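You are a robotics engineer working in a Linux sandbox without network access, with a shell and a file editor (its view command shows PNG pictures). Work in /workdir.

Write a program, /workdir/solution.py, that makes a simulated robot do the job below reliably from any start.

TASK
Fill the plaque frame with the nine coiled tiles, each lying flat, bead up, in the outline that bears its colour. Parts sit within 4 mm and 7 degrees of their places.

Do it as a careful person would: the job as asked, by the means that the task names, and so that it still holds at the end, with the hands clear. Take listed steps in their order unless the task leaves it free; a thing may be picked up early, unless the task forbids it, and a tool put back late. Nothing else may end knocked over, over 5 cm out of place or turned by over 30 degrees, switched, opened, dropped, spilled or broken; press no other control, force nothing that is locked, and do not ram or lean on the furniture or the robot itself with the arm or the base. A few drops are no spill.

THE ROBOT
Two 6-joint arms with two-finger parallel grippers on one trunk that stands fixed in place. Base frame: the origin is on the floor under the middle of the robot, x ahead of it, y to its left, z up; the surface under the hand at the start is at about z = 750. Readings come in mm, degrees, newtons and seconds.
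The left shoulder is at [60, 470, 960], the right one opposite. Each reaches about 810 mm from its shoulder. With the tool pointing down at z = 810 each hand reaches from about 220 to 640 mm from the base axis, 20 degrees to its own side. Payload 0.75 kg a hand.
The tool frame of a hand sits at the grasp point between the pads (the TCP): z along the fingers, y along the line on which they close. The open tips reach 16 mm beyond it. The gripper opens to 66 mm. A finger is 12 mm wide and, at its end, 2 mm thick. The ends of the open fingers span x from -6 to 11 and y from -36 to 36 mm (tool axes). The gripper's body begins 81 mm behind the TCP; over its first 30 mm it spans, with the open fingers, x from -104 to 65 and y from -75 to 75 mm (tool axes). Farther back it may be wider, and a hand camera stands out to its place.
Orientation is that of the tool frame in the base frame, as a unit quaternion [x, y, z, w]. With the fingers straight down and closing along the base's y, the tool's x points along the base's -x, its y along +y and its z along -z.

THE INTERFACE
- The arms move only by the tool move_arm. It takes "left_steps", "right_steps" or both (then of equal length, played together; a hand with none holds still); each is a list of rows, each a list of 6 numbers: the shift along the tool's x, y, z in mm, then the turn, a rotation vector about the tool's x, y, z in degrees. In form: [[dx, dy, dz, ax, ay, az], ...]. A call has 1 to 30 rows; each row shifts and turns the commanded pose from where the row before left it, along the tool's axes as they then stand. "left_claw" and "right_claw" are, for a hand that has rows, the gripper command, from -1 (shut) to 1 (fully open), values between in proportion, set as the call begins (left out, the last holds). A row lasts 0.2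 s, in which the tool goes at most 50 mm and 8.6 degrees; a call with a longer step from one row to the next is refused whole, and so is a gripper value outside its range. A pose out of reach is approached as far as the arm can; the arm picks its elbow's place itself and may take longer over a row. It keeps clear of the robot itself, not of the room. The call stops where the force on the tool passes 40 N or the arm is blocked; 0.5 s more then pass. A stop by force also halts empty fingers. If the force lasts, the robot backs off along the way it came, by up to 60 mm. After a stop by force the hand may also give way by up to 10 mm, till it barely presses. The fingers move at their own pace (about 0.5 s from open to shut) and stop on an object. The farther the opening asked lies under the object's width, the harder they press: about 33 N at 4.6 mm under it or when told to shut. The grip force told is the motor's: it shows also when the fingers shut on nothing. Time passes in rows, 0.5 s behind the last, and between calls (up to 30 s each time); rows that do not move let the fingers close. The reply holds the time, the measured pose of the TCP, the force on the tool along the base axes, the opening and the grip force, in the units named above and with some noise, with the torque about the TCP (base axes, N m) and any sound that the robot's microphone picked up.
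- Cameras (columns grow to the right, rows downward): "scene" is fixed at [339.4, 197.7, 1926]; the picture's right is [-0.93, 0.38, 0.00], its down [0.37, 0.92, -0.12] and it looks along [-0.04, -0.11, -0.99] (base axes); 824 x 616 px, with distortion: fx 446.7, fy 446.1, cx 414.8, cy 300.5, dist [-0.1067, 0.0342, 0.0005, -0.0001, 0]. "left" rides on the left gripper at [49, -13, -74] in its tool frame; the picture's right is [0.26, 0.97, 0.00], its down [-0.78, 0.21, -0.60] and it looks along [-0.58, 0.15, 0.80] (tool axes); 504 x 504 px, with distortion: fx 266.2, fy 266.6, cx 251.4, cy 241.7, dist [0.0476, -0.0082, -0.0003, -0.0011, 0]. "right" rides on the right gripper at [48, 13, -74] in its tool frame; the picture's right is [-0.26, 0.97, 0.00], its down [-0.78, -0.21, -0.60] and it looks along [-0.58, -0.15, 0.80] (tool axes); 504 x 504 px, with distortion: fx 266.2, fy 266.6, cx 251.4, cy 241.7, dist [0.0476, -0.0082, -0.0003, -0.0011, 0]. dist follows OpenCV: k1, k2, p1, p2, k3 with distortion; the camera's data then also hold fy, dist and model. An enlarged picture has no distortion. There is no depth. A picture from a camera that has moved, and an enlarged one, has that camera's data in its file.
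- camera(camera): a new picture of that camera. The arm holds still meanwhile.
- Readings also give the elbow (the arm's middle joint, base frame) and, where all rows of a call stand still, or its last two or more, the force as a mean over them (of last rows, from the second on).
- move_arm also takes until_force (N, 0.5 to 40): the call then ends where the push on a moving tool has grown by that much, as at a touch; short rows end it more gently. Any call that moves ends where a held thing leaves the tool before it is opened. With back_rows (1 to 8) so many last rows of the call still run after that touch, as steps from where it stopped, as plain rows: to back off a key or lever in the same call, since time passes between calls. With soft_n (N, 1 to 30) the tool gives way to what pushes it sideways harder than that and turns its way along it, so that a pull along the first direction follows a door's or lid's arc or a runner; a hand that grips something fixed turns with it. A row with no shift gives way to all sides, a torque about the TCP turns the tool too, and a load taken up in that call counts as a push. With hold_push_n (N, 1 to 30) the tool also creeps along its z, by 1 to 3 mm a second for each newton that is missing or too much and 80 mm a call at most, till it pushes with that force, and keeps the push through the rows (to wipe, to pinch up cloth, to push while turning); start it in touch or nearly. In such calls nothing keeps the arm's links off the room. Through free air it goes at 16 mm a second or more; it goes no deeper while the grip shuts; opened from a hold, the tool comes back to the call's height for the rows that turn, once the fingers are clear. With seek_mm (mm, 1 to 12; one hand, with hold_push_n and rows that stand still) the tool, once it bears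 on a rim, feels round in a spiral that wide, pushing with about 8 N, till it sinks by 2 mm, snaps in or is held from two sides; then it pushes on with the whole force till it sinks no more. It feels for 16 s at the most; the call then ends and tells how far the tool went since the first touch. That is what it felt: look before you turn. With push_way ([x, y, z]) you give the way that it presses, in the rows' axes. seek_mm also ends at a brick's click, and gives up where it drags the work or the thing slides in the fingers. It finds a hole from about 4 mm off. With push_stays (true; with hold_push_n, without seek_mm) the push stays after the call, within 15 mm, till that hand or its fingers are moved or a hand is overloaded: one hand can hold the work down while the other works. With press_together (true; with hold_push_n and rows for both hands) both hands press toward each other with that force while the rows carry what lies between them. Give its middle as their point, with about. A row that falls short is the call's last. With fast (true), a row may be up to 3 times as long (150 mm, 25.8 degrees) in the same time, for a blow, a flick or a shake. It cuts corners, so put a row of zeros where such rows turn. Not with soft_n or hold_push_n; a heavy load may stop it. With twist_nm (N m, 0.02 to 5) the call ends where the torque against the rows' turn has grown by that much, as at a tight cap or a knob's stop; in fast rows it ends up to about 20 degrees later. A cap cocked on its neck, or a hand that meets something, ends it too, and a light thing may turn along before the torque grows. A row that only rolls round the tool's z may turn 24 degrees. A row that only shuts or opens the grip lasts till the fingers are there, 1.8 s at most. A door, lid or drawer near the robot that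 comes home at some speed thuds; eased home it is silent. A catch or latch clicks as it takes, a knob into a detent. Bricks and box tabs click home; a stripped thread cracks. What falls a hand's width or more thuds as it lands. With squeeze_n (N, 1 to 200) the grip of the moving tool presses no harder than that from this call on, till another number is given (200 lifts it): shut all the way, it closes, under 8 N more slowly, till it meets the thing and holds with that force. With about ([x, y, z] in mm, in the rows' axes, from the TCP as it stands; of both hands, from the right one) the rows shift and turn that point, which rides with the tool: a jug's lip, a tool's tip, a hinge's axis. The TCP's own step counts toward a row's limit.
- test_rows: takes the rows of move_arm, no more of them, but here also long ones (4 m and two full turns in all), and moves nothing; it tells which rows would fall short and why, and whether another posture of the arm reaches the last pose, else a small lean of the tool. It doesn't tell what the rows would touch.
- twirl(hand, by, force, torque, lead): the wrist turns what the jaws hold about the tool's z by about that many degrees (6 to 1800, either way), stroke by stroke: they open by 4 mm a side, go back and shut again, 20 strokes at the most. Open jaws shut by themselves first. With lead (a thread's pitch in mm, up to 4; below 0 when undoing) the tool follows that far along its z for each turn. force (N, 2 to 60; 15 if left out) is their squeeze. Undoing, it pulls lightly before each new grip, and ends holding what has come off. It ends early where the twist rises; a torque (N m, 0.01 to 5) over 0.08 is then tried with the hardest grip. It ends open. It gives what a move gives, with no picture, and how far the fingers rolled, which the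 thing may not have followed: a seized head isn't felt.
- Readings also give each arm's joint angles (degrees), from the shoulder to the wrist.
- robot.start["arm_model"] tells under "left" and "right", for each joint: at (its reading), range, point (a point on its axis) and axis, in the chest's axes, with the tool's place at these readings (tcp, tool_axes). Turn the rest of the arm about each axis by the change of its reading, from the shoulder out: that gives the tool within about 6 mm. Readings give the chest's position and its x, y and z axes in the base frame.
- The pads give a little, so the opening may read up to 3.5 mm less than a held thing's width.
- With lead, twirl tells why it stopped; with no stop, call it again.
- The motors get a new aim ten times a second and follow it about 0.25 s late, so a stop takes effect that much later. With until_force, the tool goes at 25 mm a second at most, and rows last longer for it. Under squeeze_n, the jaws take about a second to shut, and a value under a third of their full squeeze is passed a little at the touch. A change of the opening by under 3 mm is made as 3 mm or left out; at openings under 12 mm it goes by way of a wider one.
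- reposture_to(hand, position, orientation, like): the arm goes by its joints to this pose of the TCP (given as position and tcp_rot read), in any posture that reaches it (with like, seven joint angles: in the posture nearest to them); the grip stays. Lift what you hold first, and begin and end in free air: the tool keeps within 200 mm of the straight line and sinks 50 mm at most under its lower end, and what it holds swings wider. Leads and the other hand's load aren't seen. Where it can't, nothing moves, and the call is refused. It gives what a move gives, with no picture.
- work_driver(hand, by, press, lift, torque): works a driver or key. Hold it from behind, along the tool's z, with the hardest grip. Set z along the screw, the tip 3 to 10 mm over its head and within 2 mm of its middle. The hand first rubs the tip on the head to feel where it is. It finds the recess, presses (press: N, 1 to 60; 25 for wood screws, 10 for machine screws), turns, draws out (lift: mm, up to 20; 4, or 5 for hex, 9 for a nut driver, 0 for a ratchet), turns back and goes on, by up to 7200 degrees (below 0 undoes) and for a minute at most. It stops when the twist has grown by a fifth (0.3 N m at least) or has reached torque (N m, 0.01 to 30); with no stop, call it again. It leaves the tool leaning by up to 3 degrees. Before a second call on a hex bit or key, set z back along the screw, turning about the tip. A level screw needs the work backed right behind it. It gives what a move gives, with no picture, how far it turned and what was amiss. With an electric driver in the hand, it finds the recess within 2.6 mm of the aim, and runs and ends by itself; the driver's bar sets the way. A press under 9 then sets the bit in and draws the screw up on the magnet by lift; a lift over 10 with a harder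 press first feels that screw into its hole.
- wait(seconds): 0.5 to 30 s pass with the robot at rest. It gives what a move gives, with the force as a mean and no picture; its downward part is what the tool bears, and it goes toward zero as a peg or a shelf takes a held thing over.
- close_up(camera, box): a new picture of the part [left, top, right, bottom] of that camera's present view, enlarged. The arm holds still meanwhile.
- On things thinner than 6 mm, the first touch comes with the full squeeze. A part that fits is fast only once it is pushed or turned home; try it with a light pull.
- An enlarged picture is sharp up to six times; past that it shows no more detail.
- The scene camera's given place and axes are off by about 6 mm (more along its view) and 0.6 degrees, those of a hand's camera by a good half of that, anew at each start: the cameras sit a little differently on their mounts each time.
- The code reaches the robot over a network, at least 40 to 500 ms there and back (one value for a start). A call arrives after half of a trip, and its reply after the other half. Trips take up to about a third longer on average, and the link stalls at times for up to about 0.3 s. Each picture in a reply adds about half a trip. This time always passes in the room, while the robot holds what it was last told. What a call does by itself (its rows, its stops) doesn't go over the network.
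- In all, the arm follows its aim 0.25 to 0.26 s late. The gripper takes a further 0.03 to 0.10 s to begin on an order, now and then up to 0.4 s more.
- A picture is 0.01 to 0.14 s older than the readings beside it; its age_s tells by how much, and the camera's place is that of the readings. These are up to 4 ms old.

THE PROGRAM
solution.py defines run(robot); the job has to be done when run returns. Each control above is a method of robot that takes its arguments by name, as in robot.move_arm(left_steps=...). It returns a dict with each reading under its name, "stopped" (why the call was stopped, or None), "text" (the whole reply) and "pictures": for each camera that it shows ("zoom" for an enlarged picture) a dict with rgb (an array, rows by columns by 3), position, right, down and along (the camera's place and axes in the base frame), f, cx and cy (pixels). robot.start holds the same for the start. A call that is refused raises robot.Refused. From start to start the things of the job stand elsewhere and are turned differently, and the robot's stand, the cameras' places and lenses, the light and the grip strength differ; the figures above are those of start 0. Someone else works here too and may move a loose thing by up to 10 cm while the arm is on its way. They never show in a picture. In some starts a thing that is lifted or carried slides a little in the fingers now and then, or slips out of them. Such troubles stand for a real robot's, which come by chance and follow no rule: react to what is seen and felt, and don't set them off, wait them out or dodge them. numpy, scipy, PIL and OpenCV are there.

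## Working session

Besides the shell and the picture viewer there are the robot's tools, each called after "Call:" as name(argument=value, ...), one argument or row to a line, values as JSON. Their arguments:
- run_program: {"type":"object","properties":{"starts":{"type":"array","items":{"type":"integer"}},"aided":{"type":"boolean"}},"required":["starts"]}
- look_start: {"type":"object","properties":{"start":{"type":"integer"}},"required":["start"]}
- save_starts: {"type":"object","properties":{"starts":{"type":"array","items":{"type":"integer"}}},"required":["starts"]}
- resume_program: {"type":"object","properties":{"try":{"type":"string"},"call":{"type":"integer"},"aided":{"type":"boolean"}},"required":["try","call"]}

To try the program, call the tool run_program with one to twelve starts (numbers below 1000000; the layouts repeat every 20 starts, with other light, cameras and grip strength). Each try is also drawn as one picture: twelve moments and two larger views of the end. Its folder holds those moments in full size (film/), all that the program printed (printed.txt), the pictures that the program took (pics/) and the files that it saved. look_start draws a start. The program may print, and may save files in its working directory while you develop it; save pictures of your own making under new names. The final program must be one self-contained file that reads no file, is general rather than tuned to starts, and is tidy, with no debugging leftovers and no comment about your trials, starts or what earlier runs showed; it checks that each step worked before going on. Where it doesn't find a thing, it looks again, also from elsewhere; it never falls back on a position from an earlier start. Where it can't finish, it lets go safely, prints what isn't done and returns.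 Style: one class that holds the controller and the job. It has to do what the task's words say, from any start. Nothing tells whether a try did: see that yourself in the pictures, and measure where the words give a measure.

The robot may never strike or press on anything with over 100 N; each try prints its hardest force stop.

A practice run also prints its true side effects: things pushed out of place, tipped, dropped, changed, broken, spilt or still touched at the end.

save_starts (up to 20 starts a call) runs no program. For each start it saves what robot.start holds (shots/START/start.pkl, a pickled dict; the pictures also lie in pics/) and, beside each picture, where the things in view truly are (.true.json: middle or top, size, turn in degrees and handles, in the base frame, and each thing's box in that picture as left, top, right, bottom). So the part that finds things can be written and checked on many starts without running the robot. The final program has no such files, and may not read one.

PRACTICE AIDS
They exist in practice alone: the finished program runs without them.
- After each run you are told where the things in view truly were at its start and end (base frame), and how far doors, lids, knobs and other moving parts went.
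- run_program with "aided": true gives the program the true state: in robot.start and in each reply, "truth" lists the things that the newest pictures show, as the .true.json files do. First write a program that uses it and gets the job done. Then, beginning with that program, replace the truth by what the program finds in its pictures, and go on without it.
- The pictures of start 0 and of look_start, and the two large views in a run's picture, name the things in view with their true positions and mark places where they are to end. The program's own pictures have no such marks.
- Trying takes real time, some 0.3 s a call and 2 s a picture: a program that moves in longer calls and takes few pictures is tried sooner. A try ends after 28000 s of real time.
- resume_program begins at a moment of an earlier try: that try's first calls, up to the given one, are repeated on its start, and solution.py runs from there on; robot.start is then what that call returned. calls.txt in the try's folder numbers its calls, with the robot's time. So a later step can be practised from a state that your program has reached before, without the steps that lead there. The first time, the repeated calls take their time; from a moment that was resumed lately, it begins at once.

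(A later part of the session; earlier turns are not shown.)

```bash
cd /workdir && cat src/b_vision.py
```

```text
# ---------------------------------------------------------------- pictures

# A picture with the pose of its camera. For a hand's camera, hand holds the
# tool's pose in the camera's axes and the opening of the fingers.
View = namedtuple("View", "rgb camera lens hand")
Fit = namedtuple("Fit", "pose score support")
Marks = namedtuple("Marks", "points normals shifts weights")
PIXEL = 0.4
# Sections of a finger and of its slide, as z, the x of their back and of their front, and their thickness.
FINGER = ((17.5, -5, 8, 5), (9, -6, 10, 9), (0, -7, 12.5, 13), (-10, -9, 15, 18), (-20, -10, 17, 23),
          (-30, -11, 19, 28), (-40, -12, 21, 200))


def make_view(picture):
    camera = np.eye(4)
    axes = np.array([picture["right"], picture["down"], picture["along"]], float).T
    camera[:3, :3] = Rotation.from_matrix(axes).as_matrix()
    camera[:3, 3] = picture["position"]
    lens = (picture["f"], picture.get("fy", picture["f"]), picture["cx"], picture["cy"],
            *picture.get("dist", np.zeros(5))[:4])
    return View(np.asarray(picture["rgb"], np.float32), camera, lens, None)


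def tool_in(view):
    """The tool's pose at the moment of a hand camera's picture."""
    return view.camera @ view.hand[0]


def project(view, frame, points):
    """The pixels of points that are given in the axes of a frame."""
    fx, fy, cx, cy, k1, k2, p1, p2 = view.lens
    local = apply(inverse(view.camera) @ frame, points)
    depth = np.maximum(local[..., 2], 1e-3)
    x, y = np.clip(local[..., 0] / depth, -1.6, 1.6), np.clip(local[..., 1] / depth, -1.6, 1.6)
    r2 = x * x + y * y
    radial = 1 + r2 * (k1 + k2 * r2)
    return np.stack([fx * (x * radial + 2 * p1 * x * y + p2 * (r2 + 2 * x * x)) + cx,
                     fy * (y * radial + 2 * p2 * x * y + p1 * (r2 + 2 * y * y)) + cy], -1)


def in_sight(view, frame, points):
    """Which points lie in the picture and are not behind the camera's own fingers."""
    pixels = project(view, frame, points)
    seen = (pixels > 1).all(-1) & (pixels < np.array(view.rgb.shape[1::-1]) - 2).all(-1)
    if view.hand is not None:
        tool, opening = view.hand
        eye = inverse(tool)[:3, 3]
        rays = apply(inverse(view.camera @ tool) @ frame, points) - eye
        for z, back, front, thickness in FINGER:
            crossing = eye + rays * ((z - eye[2]) / np.maximum(rays[..., 2:], 1e-3))
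            outward = np.abs(crossing[..., 1]) - opening / 2
            seen &= (crossing[..., 0] < back) | (crossing[..., 0] > front) | (outward < -1) | (outward > thickness)
    return seen


def sample(view, frame, points):
    """The colours at a two-dimensional array of points."""
    pixels = project(view, frame, points).astype(np.float32)
    return cv2.remap(view.rgb, pixels[..., 0], pixels[..., 1], cv2.INTER_CUBIC,
                     borderMode=cv2.BORDER_REPLICATE).clip(0, 255)


@lru_cache(maxsize=32)
def grid(half_x, half_y, z=0.0, step=PIXEL):
    """Points of a plane, with x along the columns and y along the rows."""
    x, y = (np.arange(-round(half / step), round(half / step) + 1) * step for half in (half_x, half_y))
    return at_height(np.stack(np.meshgrid(x, y), -1), z)


def blur(image, size, step=PIXEL):
    if np.iscomplexobj(image):
        return blur(image.real, size, step) + 1j * blur(image.imag, size, step)
    return cv2.GaussianBlur(np.ascontiguousarray(image, np.float32), (0, 0), size / step)


def stripes(colours, step=PIXEL):
    """The part of a plane's brightness that varies as finely as the cords, at even contrast."""
    brightness = np.log(colours.mean(-1) + 15)
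    band = blur(brightness, 0.35, step) - blur(brightness, 0.8, step)
    return band / np.sqrt(blur(band * band, 1.8, step) + 0.006 ** 2)


def grain(colours, step=PIXEL):
    """The direction of fine stripes as a doubled angle; the length is near 1 for clear ones."""
    brightness = np.log(colours.mean(-1) + 15)
    band = blur(brightness, 0.35, step) - blur(brightness, 0.8, step)
    down, across = np.gradient(band, step)
    slope = across + 1j * down
    return blur(slope * slope, 1.2, step) / (blur(np.abs(slope) ** 2, 1.2, step) + 0.015 ** 2)


def behind_tile(tile, eye, points):
    """Which points a tile or its bead hides from an eye; both are given in the tile's axes."""
    rays = (eye - points) / (eye[2] - points[..., 2:])
    hidden = np.zeros(points.shape[:-1], bool)
    for z in (0.0, THICKNESS):
        crossing = points + rays * (z - points[..., 2:])
        hidden |= (points[..., 2] < z + 2) & (insets(tile, crossing).min(-1) > -1.5)
    return hidden | behind_bead(eye, points)


def behind_bead(eye, points):
    rays = (eye - points) / (eye[2] - points[..., 2:])
    z = points[..., 2] - (points * rays)[..., :2].sum(-1) / ((rays[..., :2] ** 2).sum(-1) + 1e-9)
    nearest = points + rays * (np.clip(z, THICKNESS + 2, HEIGHT - 2) - points[..., 2])[..., None]
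    return np.hypot(nearest[..., 0], nearest[..., 1]) < BEAD_WIDTH / 2 + 2


def unhidden(view, frame, points, others):
    """Which points are in sight, given other tiles as (tile, pose) pairs."""
    seen = in_sight(view, frame, points)
    for tile, place in others:
        back = inverse(place)
        seen &= ~behind_tile(tile, apply(back, view.camera[:3, 3]), apply(back @ frame, points))
    return seen


def cord_points(tile, step=1.6):
    """Points spread over a tile's coil, and the direction across the cord at each."""
    points = grid(48, 38, CORD_Z, step).reshape(-1, 3)
    depths = insets(tile, points)
    keep = (depths.min(1) > 0.5) & (np.hypot(points[:, 0], points[:, 1]) > BEAD_WIDTH / 2 + 2.5)
    return points[keep], tile.normals[depths[keep].argmin(1)]


def match_grain(field, step, points, normals, yaws):
    """Finds the shift and the yaw at which the normals at these points agree best with a grain field."""
    half = int(np.linalg.norm(points, axis=1).max() / step) + 2
    image = np.dstack([field.real, field.imag]).astype(np.float32)
    best = (-1.0, np.zeros(2), 0.0)
    for yaw in yaws:
        spin = np.exp(1j * np.radians(yaw))
        places = (points[:, 0] + 1j * points[:, 1]) * spin / step
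        doubled = ((normals[:, 0] + 1j * normals[:, 1]) * spin) ** 2
        pattern = np.zeros((2 * half + 1, 2 * half + 1, 2), np.float32)
        np.add.at(pattern, (np.rint(places.imag).astype(int) + half, np.rint(places.real).astype(int) + half),
                  np.c_[doubled.real, doubled.imag])
        scores = cv2.matchTemplate(image, pattern, cv2.TM_CCORR) / len(points)
        _, score, _, place = cv2.minMaxLoc(scores)
        if score > best[0]:
            best = (score, (np.array(place) + half - (np.array(field.shape[::-1]) - 1) / 2) * step, yaw)
    return best


def search_plane(view, frame, points, normals, reach, yaws, others=()):
    """Slides and turns a frame in its own plane until marks on it match the picture's grain."""
    half = 1.2 * (int((np.linalg.norm(points[:, :2], axis=1).max() + reach) / 1.2) + 3)
    plane = grid(half, half, float(np.median(points[:, 2])))
    field = grain(sample(view, frame, plane))[::3, ::3] * unhidden(view, frame, plane[::3, ::3], others)
    score, shift, yaw = match_grain(field, 3 * PIXEL, points[:, :2], normals, yaws)
    return frame @ flat_pose(*shift, 0, yaw), score


def mark_jacobian(eye, marks):
    """How marks seem to shift along their normals as the frame that bears them shifts and turns."""
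    rays = marks.points - eye
    lever = at_height(marks.normals, 0.0)
    lever[:, 2] = -(marks.normals * rays[:, :2]).sum(1) / rays[:, 2]
    return np.c_[lever, np.radians(np.cross(marks.points, lever))]


def solve_step(jacobian, shifts, weights, spread, pull, stiffness):
    """A robust least-squares step, drawn toward pull with the given stiffness matrix."""
    step = np.zeros(jacobian.shape[1])
    for width in (4 * spread, 2 * spread, spread):
        robust = weights / (1 + ((shifts - jacobian @ step) / width) ** 2)
        step = np.linalg.solve(jacobian.T @ (jacobian * robust[:, None]) + stiffness,
                               jacobian.T @ (robust * shifts) + stiffness @ pull)
    return step


def join_marks(groups):
    empty = Marks(np.zeros((0, 3)), np.zeros((0, 2)), np.zeros(0), np.zeros(0))
    return Marks(*map(np.concatenate, zip(empty, *groups)))


def wrap(shifts):
    return (shifts + CORD_PITCH / 2) % CORD_PITCH - CORD_PITCH / 2


def read_cords(view, frame, members, others, span=1):
    """Marks on the cords of tiles that ride on a frame, given as (tile, pose in the frame).

    Their shifts are known only up to whole cords. Also gives the pairs of marks
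    that lie span apart along one edge's cords, and how well each mark agrees.
    """
    plane = grid(48, 38.4, CORD_Z)
    coarse = plane[::4, ::4]
    groups, pairs, agreement, count = [], [np.zeros((0, 2), int)], [np.zeros((0, 2))], 0
    for tile, local in members:
        place = frame @ local
        neighbours = [(other, frame @ spot) for other, spot in members if other is not tile]
        seen = unhidden(view, place, coarse, [*others, *neighbours])
        seen &= ~behind_bead(apply(inverse(place), view.camera[:3, 3]), coarse)
        depths = insets(tile, plane)
        depth, nearest = depths.min(-1), depths.argmin(-1)
        usable = cv2.resize(seen.astype(np.float32), plane.shape[1::-1]) * np.clip(depth - 0.3, 0, 1)
        if usable.sum() < 300:
            continue
        waves = stripes(sample(view, place, plane)) * np.exp(-2j * np.pi * (depth - CORD_FIRST) / CORD_PITCH)
        agreement.append(np.c_[waves.real[usable > 0.5], usable[usable > 0.5]])
        for edge in range(4):
            area = usable * (nearest == edge)
            keep = (area[::4, ::4] > 0.5) & (blur(area, 1.5)[::4, ::4] > 0.4)
            phases = blur(waves * area, 1.5)[::4, ::4][keep]
            groups.append(Marks(apply(local, coarse[keep]), np.tile(local[:2, :2] @ tile.normals[edge], (len(phases), 1)),
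                                -np.angle(phases) * CORD_PITCH / (2 * np.pi), 0.06 * np.abs(phases) ** 2))
            index = np.full(keep.shape, -1)
            index[keep] = count + np.arange(len(phases))
            count += len(phases)
            for near, far in ((index[:-span], index[span:]), (index[:, :-span], index[:, span:])):
                pairs.append(np.stack([near, far], -1)[(near >= 0) & (far >= 0)])
    return join_marks(groups), np.concatenate(pairs), np.concatenate(agreement).prod(1) / 0.7


def no_marks(frame, reach):
    return join_marks([])


def improve(view, frame, members, others, edges, guess, stiffness, span=0):
    """One step toward the true pose; with a span it goes by the cords' spacing and direction alone."""
    cords, pairs, agreement = read_cords(view, frame, members, others, max(span, 1))
    lines = edges(frame, 3.0 if span else 1.2)
    eye = apply(inverse(frame), view.camera[:3, 3])
    jacobian, shifts, weights = mark_jacobian(eye, cords), cords.shifts, cords.weights
    if span:
        near, far = pairs.T
        jacobian = np.r_[jacobian[far] - jacobian[near], 0.02 * span * jacobian]
        shifts = np.r_[wrap(shifts[far] - shifts[near]), 0 * shifts]
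        weights = np.r_[np.sqrt(weights[far] * weights[near]), weights] * 6
    step = solve_step(np.r_[jacobian, mark_jacobian(eye, lines)], np.r_[shifts, lines.shifts],
                      np.r_[weights, lines.weights], 0.2 + 0.05 * span,
                      difference(inverse(frame) @ guess, np.eye(4)), stiffness)
    hits = lines.weights * (np.abs(lines.shifts) < 0.4)
    total = 0.01 * len(agreement) + len(hits) + 5
    return Fit(frame @ pose(step[:3], step[3:]), (0.01 * agreement.sum() + hits.sum()) / total, total - 5)


def shift_candidates(view, frame, members, others, edges, reach):
    """The shifts within the plane at which the cords fit, the best first."""
    shifts = grid(*reach, 0.0, 0.2)[..., :2]
    cords, lines = read_cords(view, frame, members, others)[0], edges(frame, 3.0)
    scores = np.exp(-((lines.shifts - shifts @ lines.normals.T) / 0.5) ** 2) @ lines.weights
    directions, index = np.unique(cords.normals, axis=0, return_inverse=True)
    for number, normal in enumerate(directions):
        own = index.ravel() == number
        phase = np.exp(2j * np.pi * cords.shifts[own] / CORD_PITCH) @ cords.weights[own]
        scores = scores + (phase * np.exp(-2j * np.pi * (shifts @ normal) / CORD_PITCH)).real
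    peaks = (scores >= cv2.dilate(scores, np.ones((7, 7)))) & (scores >= 0.4 * scores.max())
    order = np.argsort(-scores[peaks] * (1 - 0.04 * np.linalg.norm(shifts[peaks], axis=1)))
    return shifts[peaks][order[:6]] if scores.max() > 0 else np.zeros((1, 2))


def outline_contrast(view, frame, members, others):
    """How clearly the tiles' edges stand out, summed over their length; it tells the outermost cord from the next."""
    total = 0.0
    for tile, local in members:
        place = frame @ local
        points, normals = along_segments(zip(tile.corners, np.roll(tile.corners, -1, 0)), CORD_Z, 1.0, 3.0)
        neighbours = [(other, frame @ spot) for other, spot in members if other is not tile]
        side_shows = ((points - apply(inverse(place), view.camera[:3, 3]))[:, :2] * normals).sum(1) > 0
        seen = unhidden(view, place, points, [*others, *neighbours])
        points[side_shows, 2] = 0.5
        across = at_height(normals, 0.0) * CORD_PITCH / 2
        inner, outer = np.log(sample(view, place, np.array([points + across, points - across])) + 20)
        total += seen @ (np.tanh(np.linalg.norm(inner - outer, axis=1) / 0.5) - 0.5)
    return total


def refine(view, frame, members, others=(), edges=no_marks, guess=None, doubt=(20, 20, 20, 15, 15, 15),
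           reach=(4.4, 4.4), spans=(2, 3, 5)):
    """The exact pose of a frame that is placed to within reach; doubt is that of the guessed pose."""
    terms = (members, others, edges, frame if guess is None else guess, np.diag((0.25 / np.array(doubt)) ** 2))
    for span in spans:
        frame = improve(view, frame, *terms, span).pose
    fits = []
    for shift in shift_candidates(view, frame, members, others, edges, reach):
        fit = Fit(frame @ pose((*shift, 0)), 0, 0)
        for _ in range(3):
            fit = improve(view, fit.pose, *terms)
        fits.append(fit)
    best = max(fits, key=lambda fit: (fit.score - 0.4) * (fit.support + 5)
               + 0.15 * outline_contrast(view, fit.pose, members, others))
    return improve(view, best.pose, *terms)


def fit_tile(view, tile, guess, reach, turn, others=(), doubt=(20, 20, 20, 15, 15, 15)):
    """Finds a tile within reach and turn of a guessed pose."""
    members = [(tile, np.eye(4))]
    points, normals = cord_points(tile)
    place = search_plane(view, guess, points, normals, reach, np.arange(-turn, turn + 1, 4.0), others)[0]
    for span in (1, 2, 2):
        place = improve(view, place, members, others, no_marks, place, np.diag((0.25 / np.array(doubt)) ** 2), span).pose
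    place = search_plane(view, place, points, normals, 5, [0], others)[0]
    return refine(view, place, members, others, guess=guess, doubt=doubt)


def fit_held(view, tile, guess, lean):
    """Finds a tile whose bead lies midway between the pads; it may have slid, turned, or tipped by about lean."""
    tool = tool_in(view)
    across = guess[:3, :3].T @ tool[:3, 1]
    local = inverse(flat_pose(*BEAD, np.degrees(np.arctan2(-across[0], across[1]))))
    frame = guess @ inverse(local)
    frame[:3, 3] -= (inverse(tool) @ frame)[1, 3] * tool[:3, 1]
    fit = refine(view, frame, [(tile, local)], doubt=(3, 1, 2, lean, lean, 15), reach=(5.6, 1.6), spans=(1, 2, 2, 3, 5))
    return fit._replace(pose=fit.pose @ local)


# ---------------------------------------------------------------- the plaque in a picture

def along_segments(segments, z, spacing=3.0, margin=5.0):
    """Points along segments, and the normals to their left."""
    points, normals = [], []
    for start, end in segments:
        way = unit(end - start)
        distances = np.arange(margin, np.linalg.norm(end - start) - margin, spacing)
        points.append(start + distances[:, None] * way)
        normals.append(np.tile((-way[1], way[0]), (len(distances), 1)))
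    return at_height(np.concatenate(points), z), np.concatenate(normals)


def along_rectangle(half, z, spacing=3.0):
    corners = half * np.array([(1, 1), (-1, 1), (-1, -1), (1, -1)])
    return along_segments(zip(corners, np.roll(corners, -1, 0)), z, spacing)


def along_lines(spacing=3.0):
    rows = [(MESH[r, c], MESH[r, c + 1]) for r in (1, 2) for c in range(3)]
    columns = [(MESH[r, c], MESH[r + 1, c]) for c in (1, 2) for r in range(3)]
    return along_segments(rows + columns, 0.0, spacing)


def profiles(view, frame, points, normals, reach):
    """The brightness across marks, every 0.1 mm."""
    offsets = np.arange(-round(reach * 10), round(reach * 10) + 1) / 10
    across = points[:, None] + offsets[:, None] * at_height(normals, 0.0)[:, None]
    along = at_height(normals[:, ::-1] * (1, -1), 0.0)[:, None]
    brightness = np.mean([sample(view, frame, across + step * along).mean(-1) for step in (-1, 0, 1)], 0)
    return cv2.GaussianBlur(brightness, (21, 1), 2.5)


def peak_marks(points, normals, response, valid, weight):
    """Marks at the peaks of responses that are given across them every 0.1 mm."""
    peak = response.argmax(1)
    valid = valid[np.arange(len(peak)), peak] & (peak > 0) & (peak < response.shape[1] - 1)
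    return Marks(points, normals, (peak - (response.shape[1] - 1) / 2) / 10, weight * valid)


def paper_marks(view, plaque, others, reach):
    """Marks on the printed lines and on the sheet's edge, where nothing hides them."""
    eye = apply(inverse(plaque), view.camera[:3, 3])
    groups = []
    for is_line, (points, normals) in ((True, along_lines()), (False, along_rectangle(PAPER, 0.0))):
        over_rim = points + (eye - points) * RIM / eye[2]
        seen = (np.abs(over_rim[:, :2]) < WALLS - 0.7).all(1)
        for side in (-1.5, 1.5):
            seen &= unhidden(view, plaque, points + side * at_height(normals, 0.0), others)
        if not seen.any():
            continue
        points, normals = points[seen], normals[seen]
        level = profiles(view, plaque, points, normals, reach + 1.3)
        before, here, after = level[:, :-26], level[:, 13:-13], level[:, 26:]
        if is_line:
            groups.append(peak_marks(points, normals, before + after - 2 * here,
                                     np.minimum(before, after) > 1.03 * here + 2, 1.0))
        else:
            groups.append(peak_marks(points, normals, level[:, 17:-9] - level[:, 9:-17], after > 1.3 * before + 5, 0.4))
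    return join_marks(groups)


def rim_profiles(view, plaque, reach):
    """Points on the middle of the rim, their normals and the fine detail of the brightness across them."""
    points, normals = along_rectangle((WALLS + OUTSIDE + 2.5) / 2, RIM, 6.0)
    level = np.log(profiles(view, plaque, points, normals, 6.5 + reach + 0.5) + 15)
    return points, normals, level[:, 10:] - level[:, :-10]


def rim_marks(view, plaque, reference, reach):
    """Marks on the rim, by its look in an earlier picture of the same camera."""
    points, normals, detail = rim_profiles(view, plaque, reach)
    response = np.array([cv2.matchTemplate(now[None], then[None], cv2.TM_CCORR_NORMED)[0]
                         for now, then in zip(detail, reference)])
    return peak_marks(points, normals, response, response > 0.75, 1.0)


def plaque_features(laid):
    """Points and normals of all that shows a direction on a plaque with tiles laid as (tile, pose) pairs."""
    points, normals = along_lines(1.0)
    features = [(points, normals), along_rectangle(PAPER, 0.0, 2.0), along_rectangle(OUTSIDE, RIM, 2.0)]
    for tile, place in laid:
        points, normals = cord_points(tile, 3.2)
        features.append((apply(place, points), normals @ place[:2, :2].T))
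    return [np.concatenate(part) for part in zip(*features)]


def search_plaque(view, guess, laid, reach, yaws, others=()):
    """The plaque's pose to about 2 mm, and a score."""
    points, normals = plaque_features(laid)
    eye = apply(inverse(guess), view.camera[:3, 3])
    height = CORD_Z / 2
    points = eye + (points - eye) * ((eye[2] - height) / (eye[2] - points[:, 2:]))
    return search_plane(view, guess, points, normals, reach, yaws, others)


def bright_rectangles(view, count):
    """The likeliest poses of an empty plaque, up to a half turn: a bright sheet with a dark rim on all sides."""
    step, centre = 3.0, flat_pose(400, 0, FLOOR_Z, 0)
    plane, window = grid(420, 750, 0.0, step), grid(135, 135, 0.0, step)
    image = np.log(sample(view, centre, plane).min(-1) + 25).astype(np.float32)
    margin, found = len(window) // 2, []
    for yaw in range(0, 180, 5):
        local = apply(flat_pose(0, 0, 0, -yaw), window)[..., :2]
        contrasts = []
        for axis, sign in ((0, 1), (0, -1), (1, 1), (1, -1)):
            outward = sign * local[..., axis] - WALLS[axis]
            beside = np.abs(local[..., 1 - axis]) < PAPER[1 - axis]
            sheet, rim = beside & (outward > -20) & (outward < -5), beside & (outward > 0) & (outward < 10)
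            contrasts.append(cv2.matchTemplate(image, np.float32(sheet / sheet.sum() - rim / rim.sum()), cv2.TM_CCORR))
        scores = np.min(contrasts, 0)
        peaks = np.nonzero(scores >= cv2.dilate(scores, np.ones((21, 21))))
        found += [(scores[r, c], centre @ flat_pose(*plane[r + margin, c + margin], yaw)) for r, c in zip(*peaks)]
    chosen = []
    for _, place in sorted(found, key=lambda item: -item[0]):
        if len(chosen) < count and all(distance(place, other) > 40 for other in chosen):
            chosen.append(place)
    return chosen


# ---------------------------------------------------------------- tiles in a picture

def hue_at(view, frame, points):
    """The median colour at some points, without its brightness."""
    colour = np.log(np.median(sample(view, frame, points[None])[0], 0) + 20)
    return colour - colour.mean()


def spot_tiles(view, centre, half):
    """Places of the table that show coiled cord; for each, every tile's best pose there and its score."""
    step, frame = 0.6, flat_pose(*centre, BOARD_Z, 0)
    plane = grid(half, half, CORD_Z, step)
    field = grain(sample(view, frame, plane), step)[::3, ::3] * in_sight(view, frame, plane[::3, ::3])
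    plane, step = plane[::3, ::3], 3 * step
    strength = blur(np.abs(field), 12, step) - 0.7 * np.abs(blur(field, 12, step))
    peaks = (strength >= cv2.dilate(strength, np.ones((21, 21)))) & (strength > 0.15)
    padded = np.pad(field, 38)

    def match(tile, row, column):
        points, normals = cord_points(tile, 2.4)
        window = padded[row:row + 77, column:column + 77]
        score, shift, yaw = match_grain(window, step, points[:, :2], normals, range(0, 360, 8))
        return Fit(frame @ flat_pose(*(plane[row, column, :2] + shift), 0, yaw), score, 0)

    spots, places = [], []
    for peak in zip(*np.nonzero(peaks)):
        first = match(TILES[COLOURS[0]], *peak)
        if first.score > 0.43 and all(distance(first.pose, place) > 10 for place in places):
            places.append(first.pose)
            spots.append({colour: match(tile, *peak) for colour, tile in TILES.items()})
    return spots


# ---------------------------------------------------------------- the fingers in a picture

def finger_contrast(view, shifts):
    """How clearly the dark fingers' outline shows in a hand's picture, were they shifted so in the tool's axes."""
    points, ways = [], []
    for side in (1, -1):
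        y = side * (view.hand[1] / 2 + 0.3)
        edges = (((13.3, y + side * 15.5, -14), (7.5, y + side * 1.4, 16)), ((7.5, y, 16), (-2.5, y, 16)),
                 ((-2.5, y, 16), (-6.6, y, -14)))
        for (start, end), count in zip(np.array(edges), (14, 10, 16)):
            points += list(start + np.linspace(0.08, 0.92, count)[:, None] * (end - start))
            ways += [side * unit(end - start)] * count
    points, tool = np.array(points), tool_in(view)
    tangents = unit(project(view, tool, points + 0.1 * np.array(ways)) - project(view, tool, points))
    pixels = project(view, tool, points + shifts[:, None]).astype(np.float32)
    down, across = (cv2.remap(slope, pixels[..., 0], pixels[..., 1], cv2.INTER_LINEAR)
                    for slope in np.gradient(cv2.GaussianBlur(np.log(view.rgb.mean(-1) + 15), (0, 0), 1.5)))
    return np.tanh((down * tangents[:, 0] - across * tangents[:, 1]) / 0.12).mean(1)


def find_fingertips(views):
    """How far the fingertips lie from where a hand's pictures put them, in the tool's axes, and how clearly they show."""
    axes, shift = views[0].hand[0][:3, :3], np.zeros(3)
    for side_reach, depth_reach, count in ((11, 18, 33), (1.2, 3, 13)):
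        sideways, depths = np.linspace(-side_reach, side_reach, count), np.linspace(-depth_reach, depth_reach, 19)
        shifts = shift + np.stack(np.meshgrid(sideways, sideways, depths), -1).reshape(-1, 3) @ axes
        scores = np.mean([finger_contrast(view, shifts) for view in views], 0)
        shift = shifts[scores.argmax()]
    return shift, scores.max()
```

```bash
cd /workdir && cat src/c_arm.py && cat src/z_debug.py
```

```text
# ---------------------------------------------------------------- the arms

Chain = namedtuple("Chain", "points axes angles tool")
JOINTS = [0, 1, 3, 4, 5, 6]           # the third of the seven readings is no joint
DOWN = pose(turn=(0, 180, 0))
FULL_OPENING = 66.0
ERROR_SIZES = np.array([1.0, 1.5, 1.5, 2.5, 2.5, 2.5, 10, 10, 5, 1.0, 1.0, 0.3])


def make_chain(model, chest):
    tool = np.eye(4)
    tool[:3, :3] = Rotation.from_matrix(np.transpose(model["tool_axes"])).as_matrix()
    tool[:3, 3] = model["tcp"]
    return Chain(apply(chest, model["point"])[JOINTS], unit(np.array(model["axis"])[JOINTS]) @ chest[:3, :3].T,
                 np.array(model["at"])[JOINTS], chest @ tool)


def forward(chain, joints):
    """The tool's pose, a point on each joint's axis, and the axes."""
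    link, points, axes = np.eye(4), [], []
    for point, axis, angle in zip(chain.points, chain.axes, joints - chain.angles):
        points.append(apply(link, point))
        axes.append(link[:3, :3] @ axis)
        hinge = pose(turn=angle * axis)
        hinge[:3, 3] = point - hinge[:3, :3] @ point
        link = link @ hinge
    return link @ chain.tool, np.array(points), np.array(axes)


def levers(points, axes, place):
    """How a place shifts and turns for each degree about each axis."""
    return np.c_[np.radians(np.cross(axes, place - points)), axes].T


def solve_joints(chain, goal, joints):
    """The joint angles near the given ones that bring the tool to a pose."""
    for _ in range(60):
        tool, points, axes = forward(chain, joints)
        miss, jacobian = difference(goal, tool), levers(points, axes, tool[:3, 3])
        if np.abs(miss).max() < 1e-3:
            break
        step = np.linalg.solve(jacobian.T @ jacobian + 1e-3 * np.eye(6), jacobian.T @ miss)
        joints = joints + step * min(1, 15 / np.abs(step).max())
    return joints


def half_turns(angle):
    return (angle + 180) % 360 - 180


def bearing(chain, position):
    x, y = (position - chain.points[1])[:2]
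    return np.degrees(np.arctan2(y, x))


def to_stance(chain, tool):
    """A downward tool pose as position, lean about x and y, and roll away from the arm's own bearing."""
    upright = tool @ DOWN
    axis = np.cross((0, 0, 1), upright[:3, 2])
    lean = axis * tilt_of(upright) / (np.linalg.norm(axis) + 1e-12)
    return np.r_[tool[:3, 3], lean[:2], half_turns(yaw_of(upright) - bearing(chain, tool[:3, 3]))]


def from_stance(chain, stance):
    yaw = stance[5] + bearing(chain, stance[:3])
    return pose(stance[:3], (*stance[3:5], 0)) @ flat_pose(0, 0, 0, yaw) @ DOWN


def route(chain, start, goal, step=30.0, turn=7.0):
    """Poses along the straight way between two downward poses, on which the wrist keeps within its roll."""
    first, last = to_stance(chain, start), to_stance(chain, goal)
    count = 1
    while True:
        poses = [from_stance(chain, stance) for stance in np.linspace(first, last, count + 1)]
        rows = np.array(rows_through(poses))
        excess = max(np.linalg.norm(rows[:, :3], axis=1).max() / step, np.linalg.norm(rows[:, 3:], axis=1).max() / turn)
        if excess <= 1:
            return poses[1:]
        count = int(count * excess) + 1


def rows_through(poses):
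    steps = [inverse(before) @ after for before, after in zip(poses, poses[1:])]
    return [[*map(float, step[:3, 3]), *map(float, turn_of(step))] for step in steps]


def make_arm(name, start):
    """What is known about one arm.

    Its errors are six joint offsets, a shift of its foot and a bend of its hand.
    Its lag is how far the joints trail their command on the way down.
    """
    chest = pose(start["chest position"])
    chest[:3, :3] = Rotation.from_matrix(np.transpose(start["chest axes"])).as_matrix()
    chain = make_chain(start["arm_model"][name], chest)
    mount = inverse(read_pose(start, name)) @ make_view(start["pictures"][name]).camera
    return SimpleNamespace(name=name, side=np.sign(chain.points[0, 1]), chain=chain, mount=mount, eye=mount,
                           errors=np.zeros(12), covariance=np.diag(ERROR_SIZES ** 2), lag=np.zeros(6),
                           joints=chain.angles, tool=chain.tool, command=read_pose(start, name),
                           wrist=np.linalg.norm(chain.tool[:3, 3] - chain.points[4]),
                           opening=FULL_OPENING, held=None, is_calibrated=False)


def read_pose(reply, name):
    tool = pose(reply[f"{name}_position"])
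    tool[:3, :3] = Rotation.from_quat(reply[f"{name}_tcp_rot"]).as_matrix()
    return tool


def true_tool(arm):
    """Where the fingers are, as far as the arm's errors are known."""
    return pose(arm.errors[6:9]) @ forward(arm.chain, arm.joints + arm.errors[:6])[0] @ pose(turn=arm.errors[9:])


def command_for(arm, goal):
    """The pose to command so that the fingers come to the goal."""
    goal = pose(-arm.errors[6:9]) @ goal @ pose(turn=-arm.errors[9:])
    seed = np.array([-bearing(arm.chain, goal[:3, 3]), 30, 80, 0, 70, to_stance(arm.chain, goal)[5]])
    return forward(arm.chain, solve_joints(arm.chain, goal, seed) - arm.errors[:6] + arm.lag)[0]


def hand_view(arm, picture):
    """A picture of an arm's camera, placed by what is known of the arm's errors."""
    view = make_view(picture)
    camera = arm.tool @ arm.eye @ inverse(forward(arm.chain, arm.joints)[0] @ arm.mount) @ view.camera
    return view._replace(camera=camera, hand=(inverse(arm.eye), arm.opening))


def learn_errors(arm, seen, known, doubt):
    """Corrects the arm's errors by a known thing that its camera sees; gives where it is seen then."""
    tool, (_, points, axes) = arm.tool, forward(arm.chain, arm.joints + arm.errors[:6])
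    jacobian = np.c_[levers(points, axes, seen[:3, 3]), np.eye(6, 3), levers(tool[:3, 3], tool[:3, :3].T, seen[:3, 3])]
    miss, covariance = difference(known, seen), arm.covariance + np.diag((0.05 * ERROR_SIZES) ** 2)
    trust = np.linalg.inv(jacobian @ covariance @ jacobian.T + np.diag(np.square(doubt)))
    if miss @ trust @ miss < 30:
        gain = covariance @ jacobian.T @ trust
        arm.errors, arm.covariance = arm.errors + gain @ miss, covariance - gain @ jacobian @ covariance
        arm.tool = true_tool(arm)
    return arm.tool @ inverse(tool) @ seen


# ---------------------------------------------------------------- ways to hold a tile

GRIP_POINT = np.array([2.3, 0.0, 10.3])       # where the bead's middle lies between the pads
BODY = np.array([(-104, 35, -81), (-104, -35, -81), (68, 35, -70), (68, -35, -70),
                 (25, 75, -81), (25, -75, -81), (-40, 75, -81), (-40, -75, -81)])
LEANS = np.repeat([0, 8, -8, 15, -15, 22, -22, 29, -29, -36], 36)
GRASPS = np.array([flat_pose(*BEAD, 10 * index) @ pose(turn=(0, lean, 0)) @ DOWN
                   @ pose(-GRIP_POINT) for index, lean in enumerate(LEANS)])


def squash(view):
    """How the fingers' squeeze narrows the tile that they hold, as a mapping of the base frame."""
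    return tool_in(view) @ np.diag([1, np.clip(view.hand[1] / 13, 0.75, 1), 1, 1]) @ inverse(tool_in(view))


def beyond(values, limit, scale):
    return (np.maximum(values - limit, 0) / scale) ** 2


def strain(arm, tools):
    """How awkward each of these tool poses is for an arm; without end where it cannot take them."""
    offsets = tools[:, :3, 3] - arm.chain.points[1] - arm.errors[6:9]
    wrists = offsets - arm.wrist * tools[:, :3, 2]
    stretch, reach = np.linalg.norm(wrists + (0, 0, 50), axis=1), np.linalg.norm(offsets[:, :2], axis=1)
    yaws = np.arctan2(-tools[:, 1, 0] - tools[:, 0, 1], tools[:, 1, 1] - tools[:, 0, 0])
    roll = np.abs(half_turns(np.degrees(yaws - np.arctan2(wrists[:, 1], wrists[:, 0]))))
    lean = np.degrees(np.arccos(-np.clip(tools[:, 2, 2], -1, 1)))
    ahead, heights = (tools[:, axis, 3:] + tools[:, axis, :3] @ BODY.T for axis in (0, 2))
    overhang = np.maximum(ahead.max(1) - tools[:, 0, 3] - 70, 0) / 8 * np.clip((ahead.max(1) - 380) / 60, 0, 1)
    costs = (beyond(stretch, 535, 20) + beyond(stretch, 570, 3) + beyond(reach, 590, 20) + beyond(roll, 135, 15)
             + beyond(lean, 0, 13) + beyond(-ahead.min(1), -184, 5) + overhang)
    return np.where((stretch < 594) & (roll < 160) & (ahead.min(1) > 145) & (heights.min(1) > 790), costs, np.inf)


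def blindness(tile):
    """For each grasp, how little of the plaque the hand's camera sees while the tile is set in, and how aslant."""
    marks = grid(*PAPER, 0.0, 8.0).reshape(-1, 3) - (*tile.home, 0)
    ahead, aside = GRASPS[:, :3, 0] @ marks.T, GRASPS[:, :3, 1] @ marks.T
    seen = (ahead > 5) & (ahead < 70) & (np.abs(aside) < 95) & (insets(tile, marks).min(1) < -5)
    return beyond(-seen.sum(1), -90, 30) + beyond(-LEANS, 8, 7)


def clear_spots(view, plaque, places, ground):
    """Places beside the plaque and the tiles, and how rough they look. They lie between points known to be on the table."""
    step, centre = 4.0, flat_pose(380, 0, BOARD_Z, 0)
    plane = grid(220, 400, 0.0, step)
    image = cv2.medianBlur(np.log(sample(view, centre, plane) + 20).astype(np.float32), 3)
    edges = cv2.morphologyEx(image, cv2.MORPH_GRADIENT, np.ones((3, 3))).max(-1)
    roughness = cv2.dilate(edges, cv2.getStructuringElement(cv2.MORPH_ELLIPSE, (19, 19)))[12:-12:2, 12:-12:2]
    points = apply(centre, plane[12:-12:2, 12:-12:2])
    sides = ConvexHull(np.array(ground)[:, :2]).equations
    free = off_plaque(plaque, points, 46) & (points[..., :2] @ sides[:, :2].T + sides[:, 2] < 0).all(-1)
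    for place in places:
        free &= np.linalg.norm(points[..., :2] - place[:2, 3], axis=-1) > 88
    return points[free], np.minimum(roughness[free] / 0.12, 3.3) ** 2


import pickle, time, traceback
np.set_printoptions(precision=2,suppress=True,linewidth=200)
LOGF=open('debug.txt','w'); REC=[]
def dbg(*a): print(*a,file=LOGF,flush=True)
def six(T): return np.r_[T[:3,3],turn_of(T@flat_pose(0,0,0,-yaw_of(T)))[:2],yaw_of(T)]
class Spy:
    def __init__(s,r): s.r=r; s.start=r.start; s.Refused=r.Refused; s.n=0; s.last=r.start
    def __getattr__(s,k):
        def f(**kw):
            s.n+=1; r=getattr(s.r,k)(**kw); s.last=r
            if k in('move_arm','reposture_to') and (r['stopped'] or not r['text'].startswith('clock') or 'sound' in r['text'] or 'hear' in r['text']): dbg('!!',s.n,k,r['stopped'],[l for l in r['text'].split('\n') if not l.startswith(('left_','right_','chest'))])
            if k=='test_rows' and 'short' in r['text']: dbg('  test',r['text'][:150].replace('\n',' '))
            if k=='camera' and kw['camera']!='scene' and 'truth' in r:
                c=np.array(r['pictures'][kw['camera']]['position']); ts=[t for t in r['truth'] if t['name']=='coiled tile']
                if ts: t=min(ts,key=lambda t:np.linalg.norm(t['centre']-c-85*np.array(r['pictures'][kw['camera']]['along']))); dbg('  true',t['centre'],t['yaw'],t['tilt'],t['foot_top_z'])
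            return r
        return f
def spy(name,show):
    f=globals()[name]
    def g(*a,**k):
        t=time.time(); r=f(*a,**k); show(a,k,r,time.time()-t); return r
    globals()[name]=g
def small(v): return (SPY.n,v.camera,v.lens,v.hand)
DEPTH=[0]
def _fit(a,k,r,t):
    dbg('  #%d fit_tile %s score %.2f sup %.0f'%(SPY.n,a[1].colour,r.score,r.support),six(r.pose),'moved',difference(r.pose,a[2])); REC.append(('tile',small(a[0]),a[1].colour,a[2],a[3:5],k,tuple(r)))
spy('fit_tile',_fit)
def _ref(a,k,r,t):
    if len(a)>4 or 'edges' in k:
        dbg('  #%d plaque score %.2f sup %.0f'%(SPY.n,r.score,r.support),six(r.pose),'moved',difference(r.pose,a[5] if len(a)>5 else a[1]))
        REC.append(('plaque',small(a[0]),[(t.colour,l) for t,l in a[2]],a[1],[(t.colour,l) for t,l in a[3]] if len(a)>3 else [],a[5:],tuple(r)))
spy('refine',_ref)
spy('search_plaque',lambda a,k,r,t: dbg('  search_plaque %.2f'%r[1],difference(r[0],a[1])))
spy('find_fingertips',lambda a,k,r,t: dbg('  tips',a[0][0].hand[0][:3,:3]@r[0],'%.2f'%r[1]))
spy('lies_flat',lambda a,k,r,t: dbg('   FLAT' if r else '   NOTFLAT','%.1f %.1f'%(tilt_of(a[0]),a[0][2,3])))
spy('learn_errors',lambda a,k,r,t: (dbg('  learn',a[0].name,'miss',difference(a[2],a[1]),'->',difference(a[2],r),'E',a[0].errors.round(1)),REC.append(('learn',a[0].name,a[0].joints,inverse(a[0].tool@a[0].eye)@r,a[2],a[3],a[0].eye))))
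spy('roomiest_entry',lambda a,k,r,t: dbg('  seat',a[0].colour,difference(r,home_of(a[0]))[[0,1,5]],'room %.2f'%gaps_around(a[0],r,a[1]).min()))
def _held(a,k,r,t):
    T=tool_in(a[0]); T[:3,1]=unit(T[:3,1])
    dbg('  #%d held %s score %.2f sup %.0f'%(SPY.n,a[1].colour,r.score,r.support),'bead',apply(inverse(T)@r.pose,BEAD),'turned',difference(inverse(T)@r.pose,inverse(T)@a[2])[3:],a[3]); REC.append(('held',small(a[0]),a[1].colour,a[2],(T,a[3]),k,tuple(r)))
spy('fit_held',_held)
def rad(arm,v): return np.r_[apply(flat_pose(0,0,0,-bearing(arm.chain,arm.tool[:3,3])),v[:3]),v[3:]]
class Debug(PlaqueFiller):
    def plan(s,colour):
        r=PlaqueFiller.plan(s,colour); f=lambda T:to_stance(r[0].chain,T@r[1]).round().astype(int).tolist()
        dbg('#%d PLAN'%SPY.n,colour,r[0].name,'take',f(s.places[colour]),'put',f(s.plaque@home_of(TILES[colour]) if r[2] is None else r[2]),'relay' if r[2] is not None else '','tilt %.0f'%tilt_of(s.places[colour])); return r
    def is_near(s,arm,goal,height,l,a):
        r=PlaqueFiller.is_near(s,arm,goal,height,l,a); dbg('   near',height,r,rad(arm,-s.miss(arm,goal,height))); return r
    def steer(s,arm,goal,height,turn=False):
        PlaqueFiller.steer(s,arm,goal,height,turn); dbg('   steer',height,rad(arm,-s.miss(arm,goal,height))); REC.append(('steer',arm.name,height,solve_joints(arm.chain,arm.command,arm.joints),arm.joints,SPY.last['clock'],s.miss(arm,goal,height)))
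    def touch_down(s,arm,goal):
        r=PlaqueFiller.touch_down(s,arm,goal); dbg('   touch',rad(arm,-s.miss(arm,goal,0)),SPY.last[arm.name+'_contact_force']); return r
    def slide(s,arm,frame,way,w):
        T=arm.tool; n=SPY.n; PlaqueFiller.slide(s,arm,frame,way,w); dbg('   slide',way,'got',difference(arm.tool,T)[:3]@frame[:3,:3],SPY.n-n,SPY.last.get(arm.name+'_contact_force'))
    def grip(s,arm,opening):
        T=arm.tool; PlaqueFiller.grip(s,arm,opening); dbg('   grip',opening,arm.opening,difference(arm.tool,T))
    def see_plaque(s,view,cover,guess,reach):
        s.P=PlaqueFiller.see_plaque(s,view,cover,guess,reach); return s.P
    def see_held(s,arm,view):
        PlaqueFiller.see_held(s,arm,view)
        if hasattr(s,'P') and arm.tool[2,3]<800:
            t=TILES[arm.held[0]]; L=inverse(s.P)@tool_in(view)@arm.held[1]; z=outline(t,L)[:,2]
            if z.min()<12: dbg('   DOWN',t.colour,difference(L,home_of(t))[[0,1,5]].round(1),'z',z.round(1),'room %.2f'%gaps_around(t,levelled(L,0),s.laid).min())
    def confirm(s,arm,colour,plaque,landed):
        try: PlaqueFiller.confirm(s,arm,colour,plaque,landed)
        finally:
            if colour in s.places: L=inverse(s.plaque)@s.places[colour]; dbg('   CONF',difference(L,home_of(TILES[colour])).round(1))
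    def check(s):
        P=s.plaque; PlaqueFiller.check(s)
        if P is not None: dbg('   PLQ',difference(inverse(P)@s.plaque,np.eye(4))[[0,1,5]].round(1))
        dbg('#%d LAID'%SPY.n,{c:difference(l,home_of(TILES[c]))[[0,1,5]].round(1).tolist() for c,l in s.laid.items()},'known',len(s.places))
    def recover(s):
        dbg('#%d SETBACK'%SPY.n,traceback.format_exc().strip().split('\n')[-1]); PlaqueFiller.recover(s)
def run(robot):
    global SPY
    SPY=Spy(robot); job=Debug(SPY); t=time.time()
    try: MAIN(job)
    finally:
        dbg('time',time.time()-t); pickle.dump(REC,open('rec.pkl','wb'))
def MAIN(job): job.run()
```

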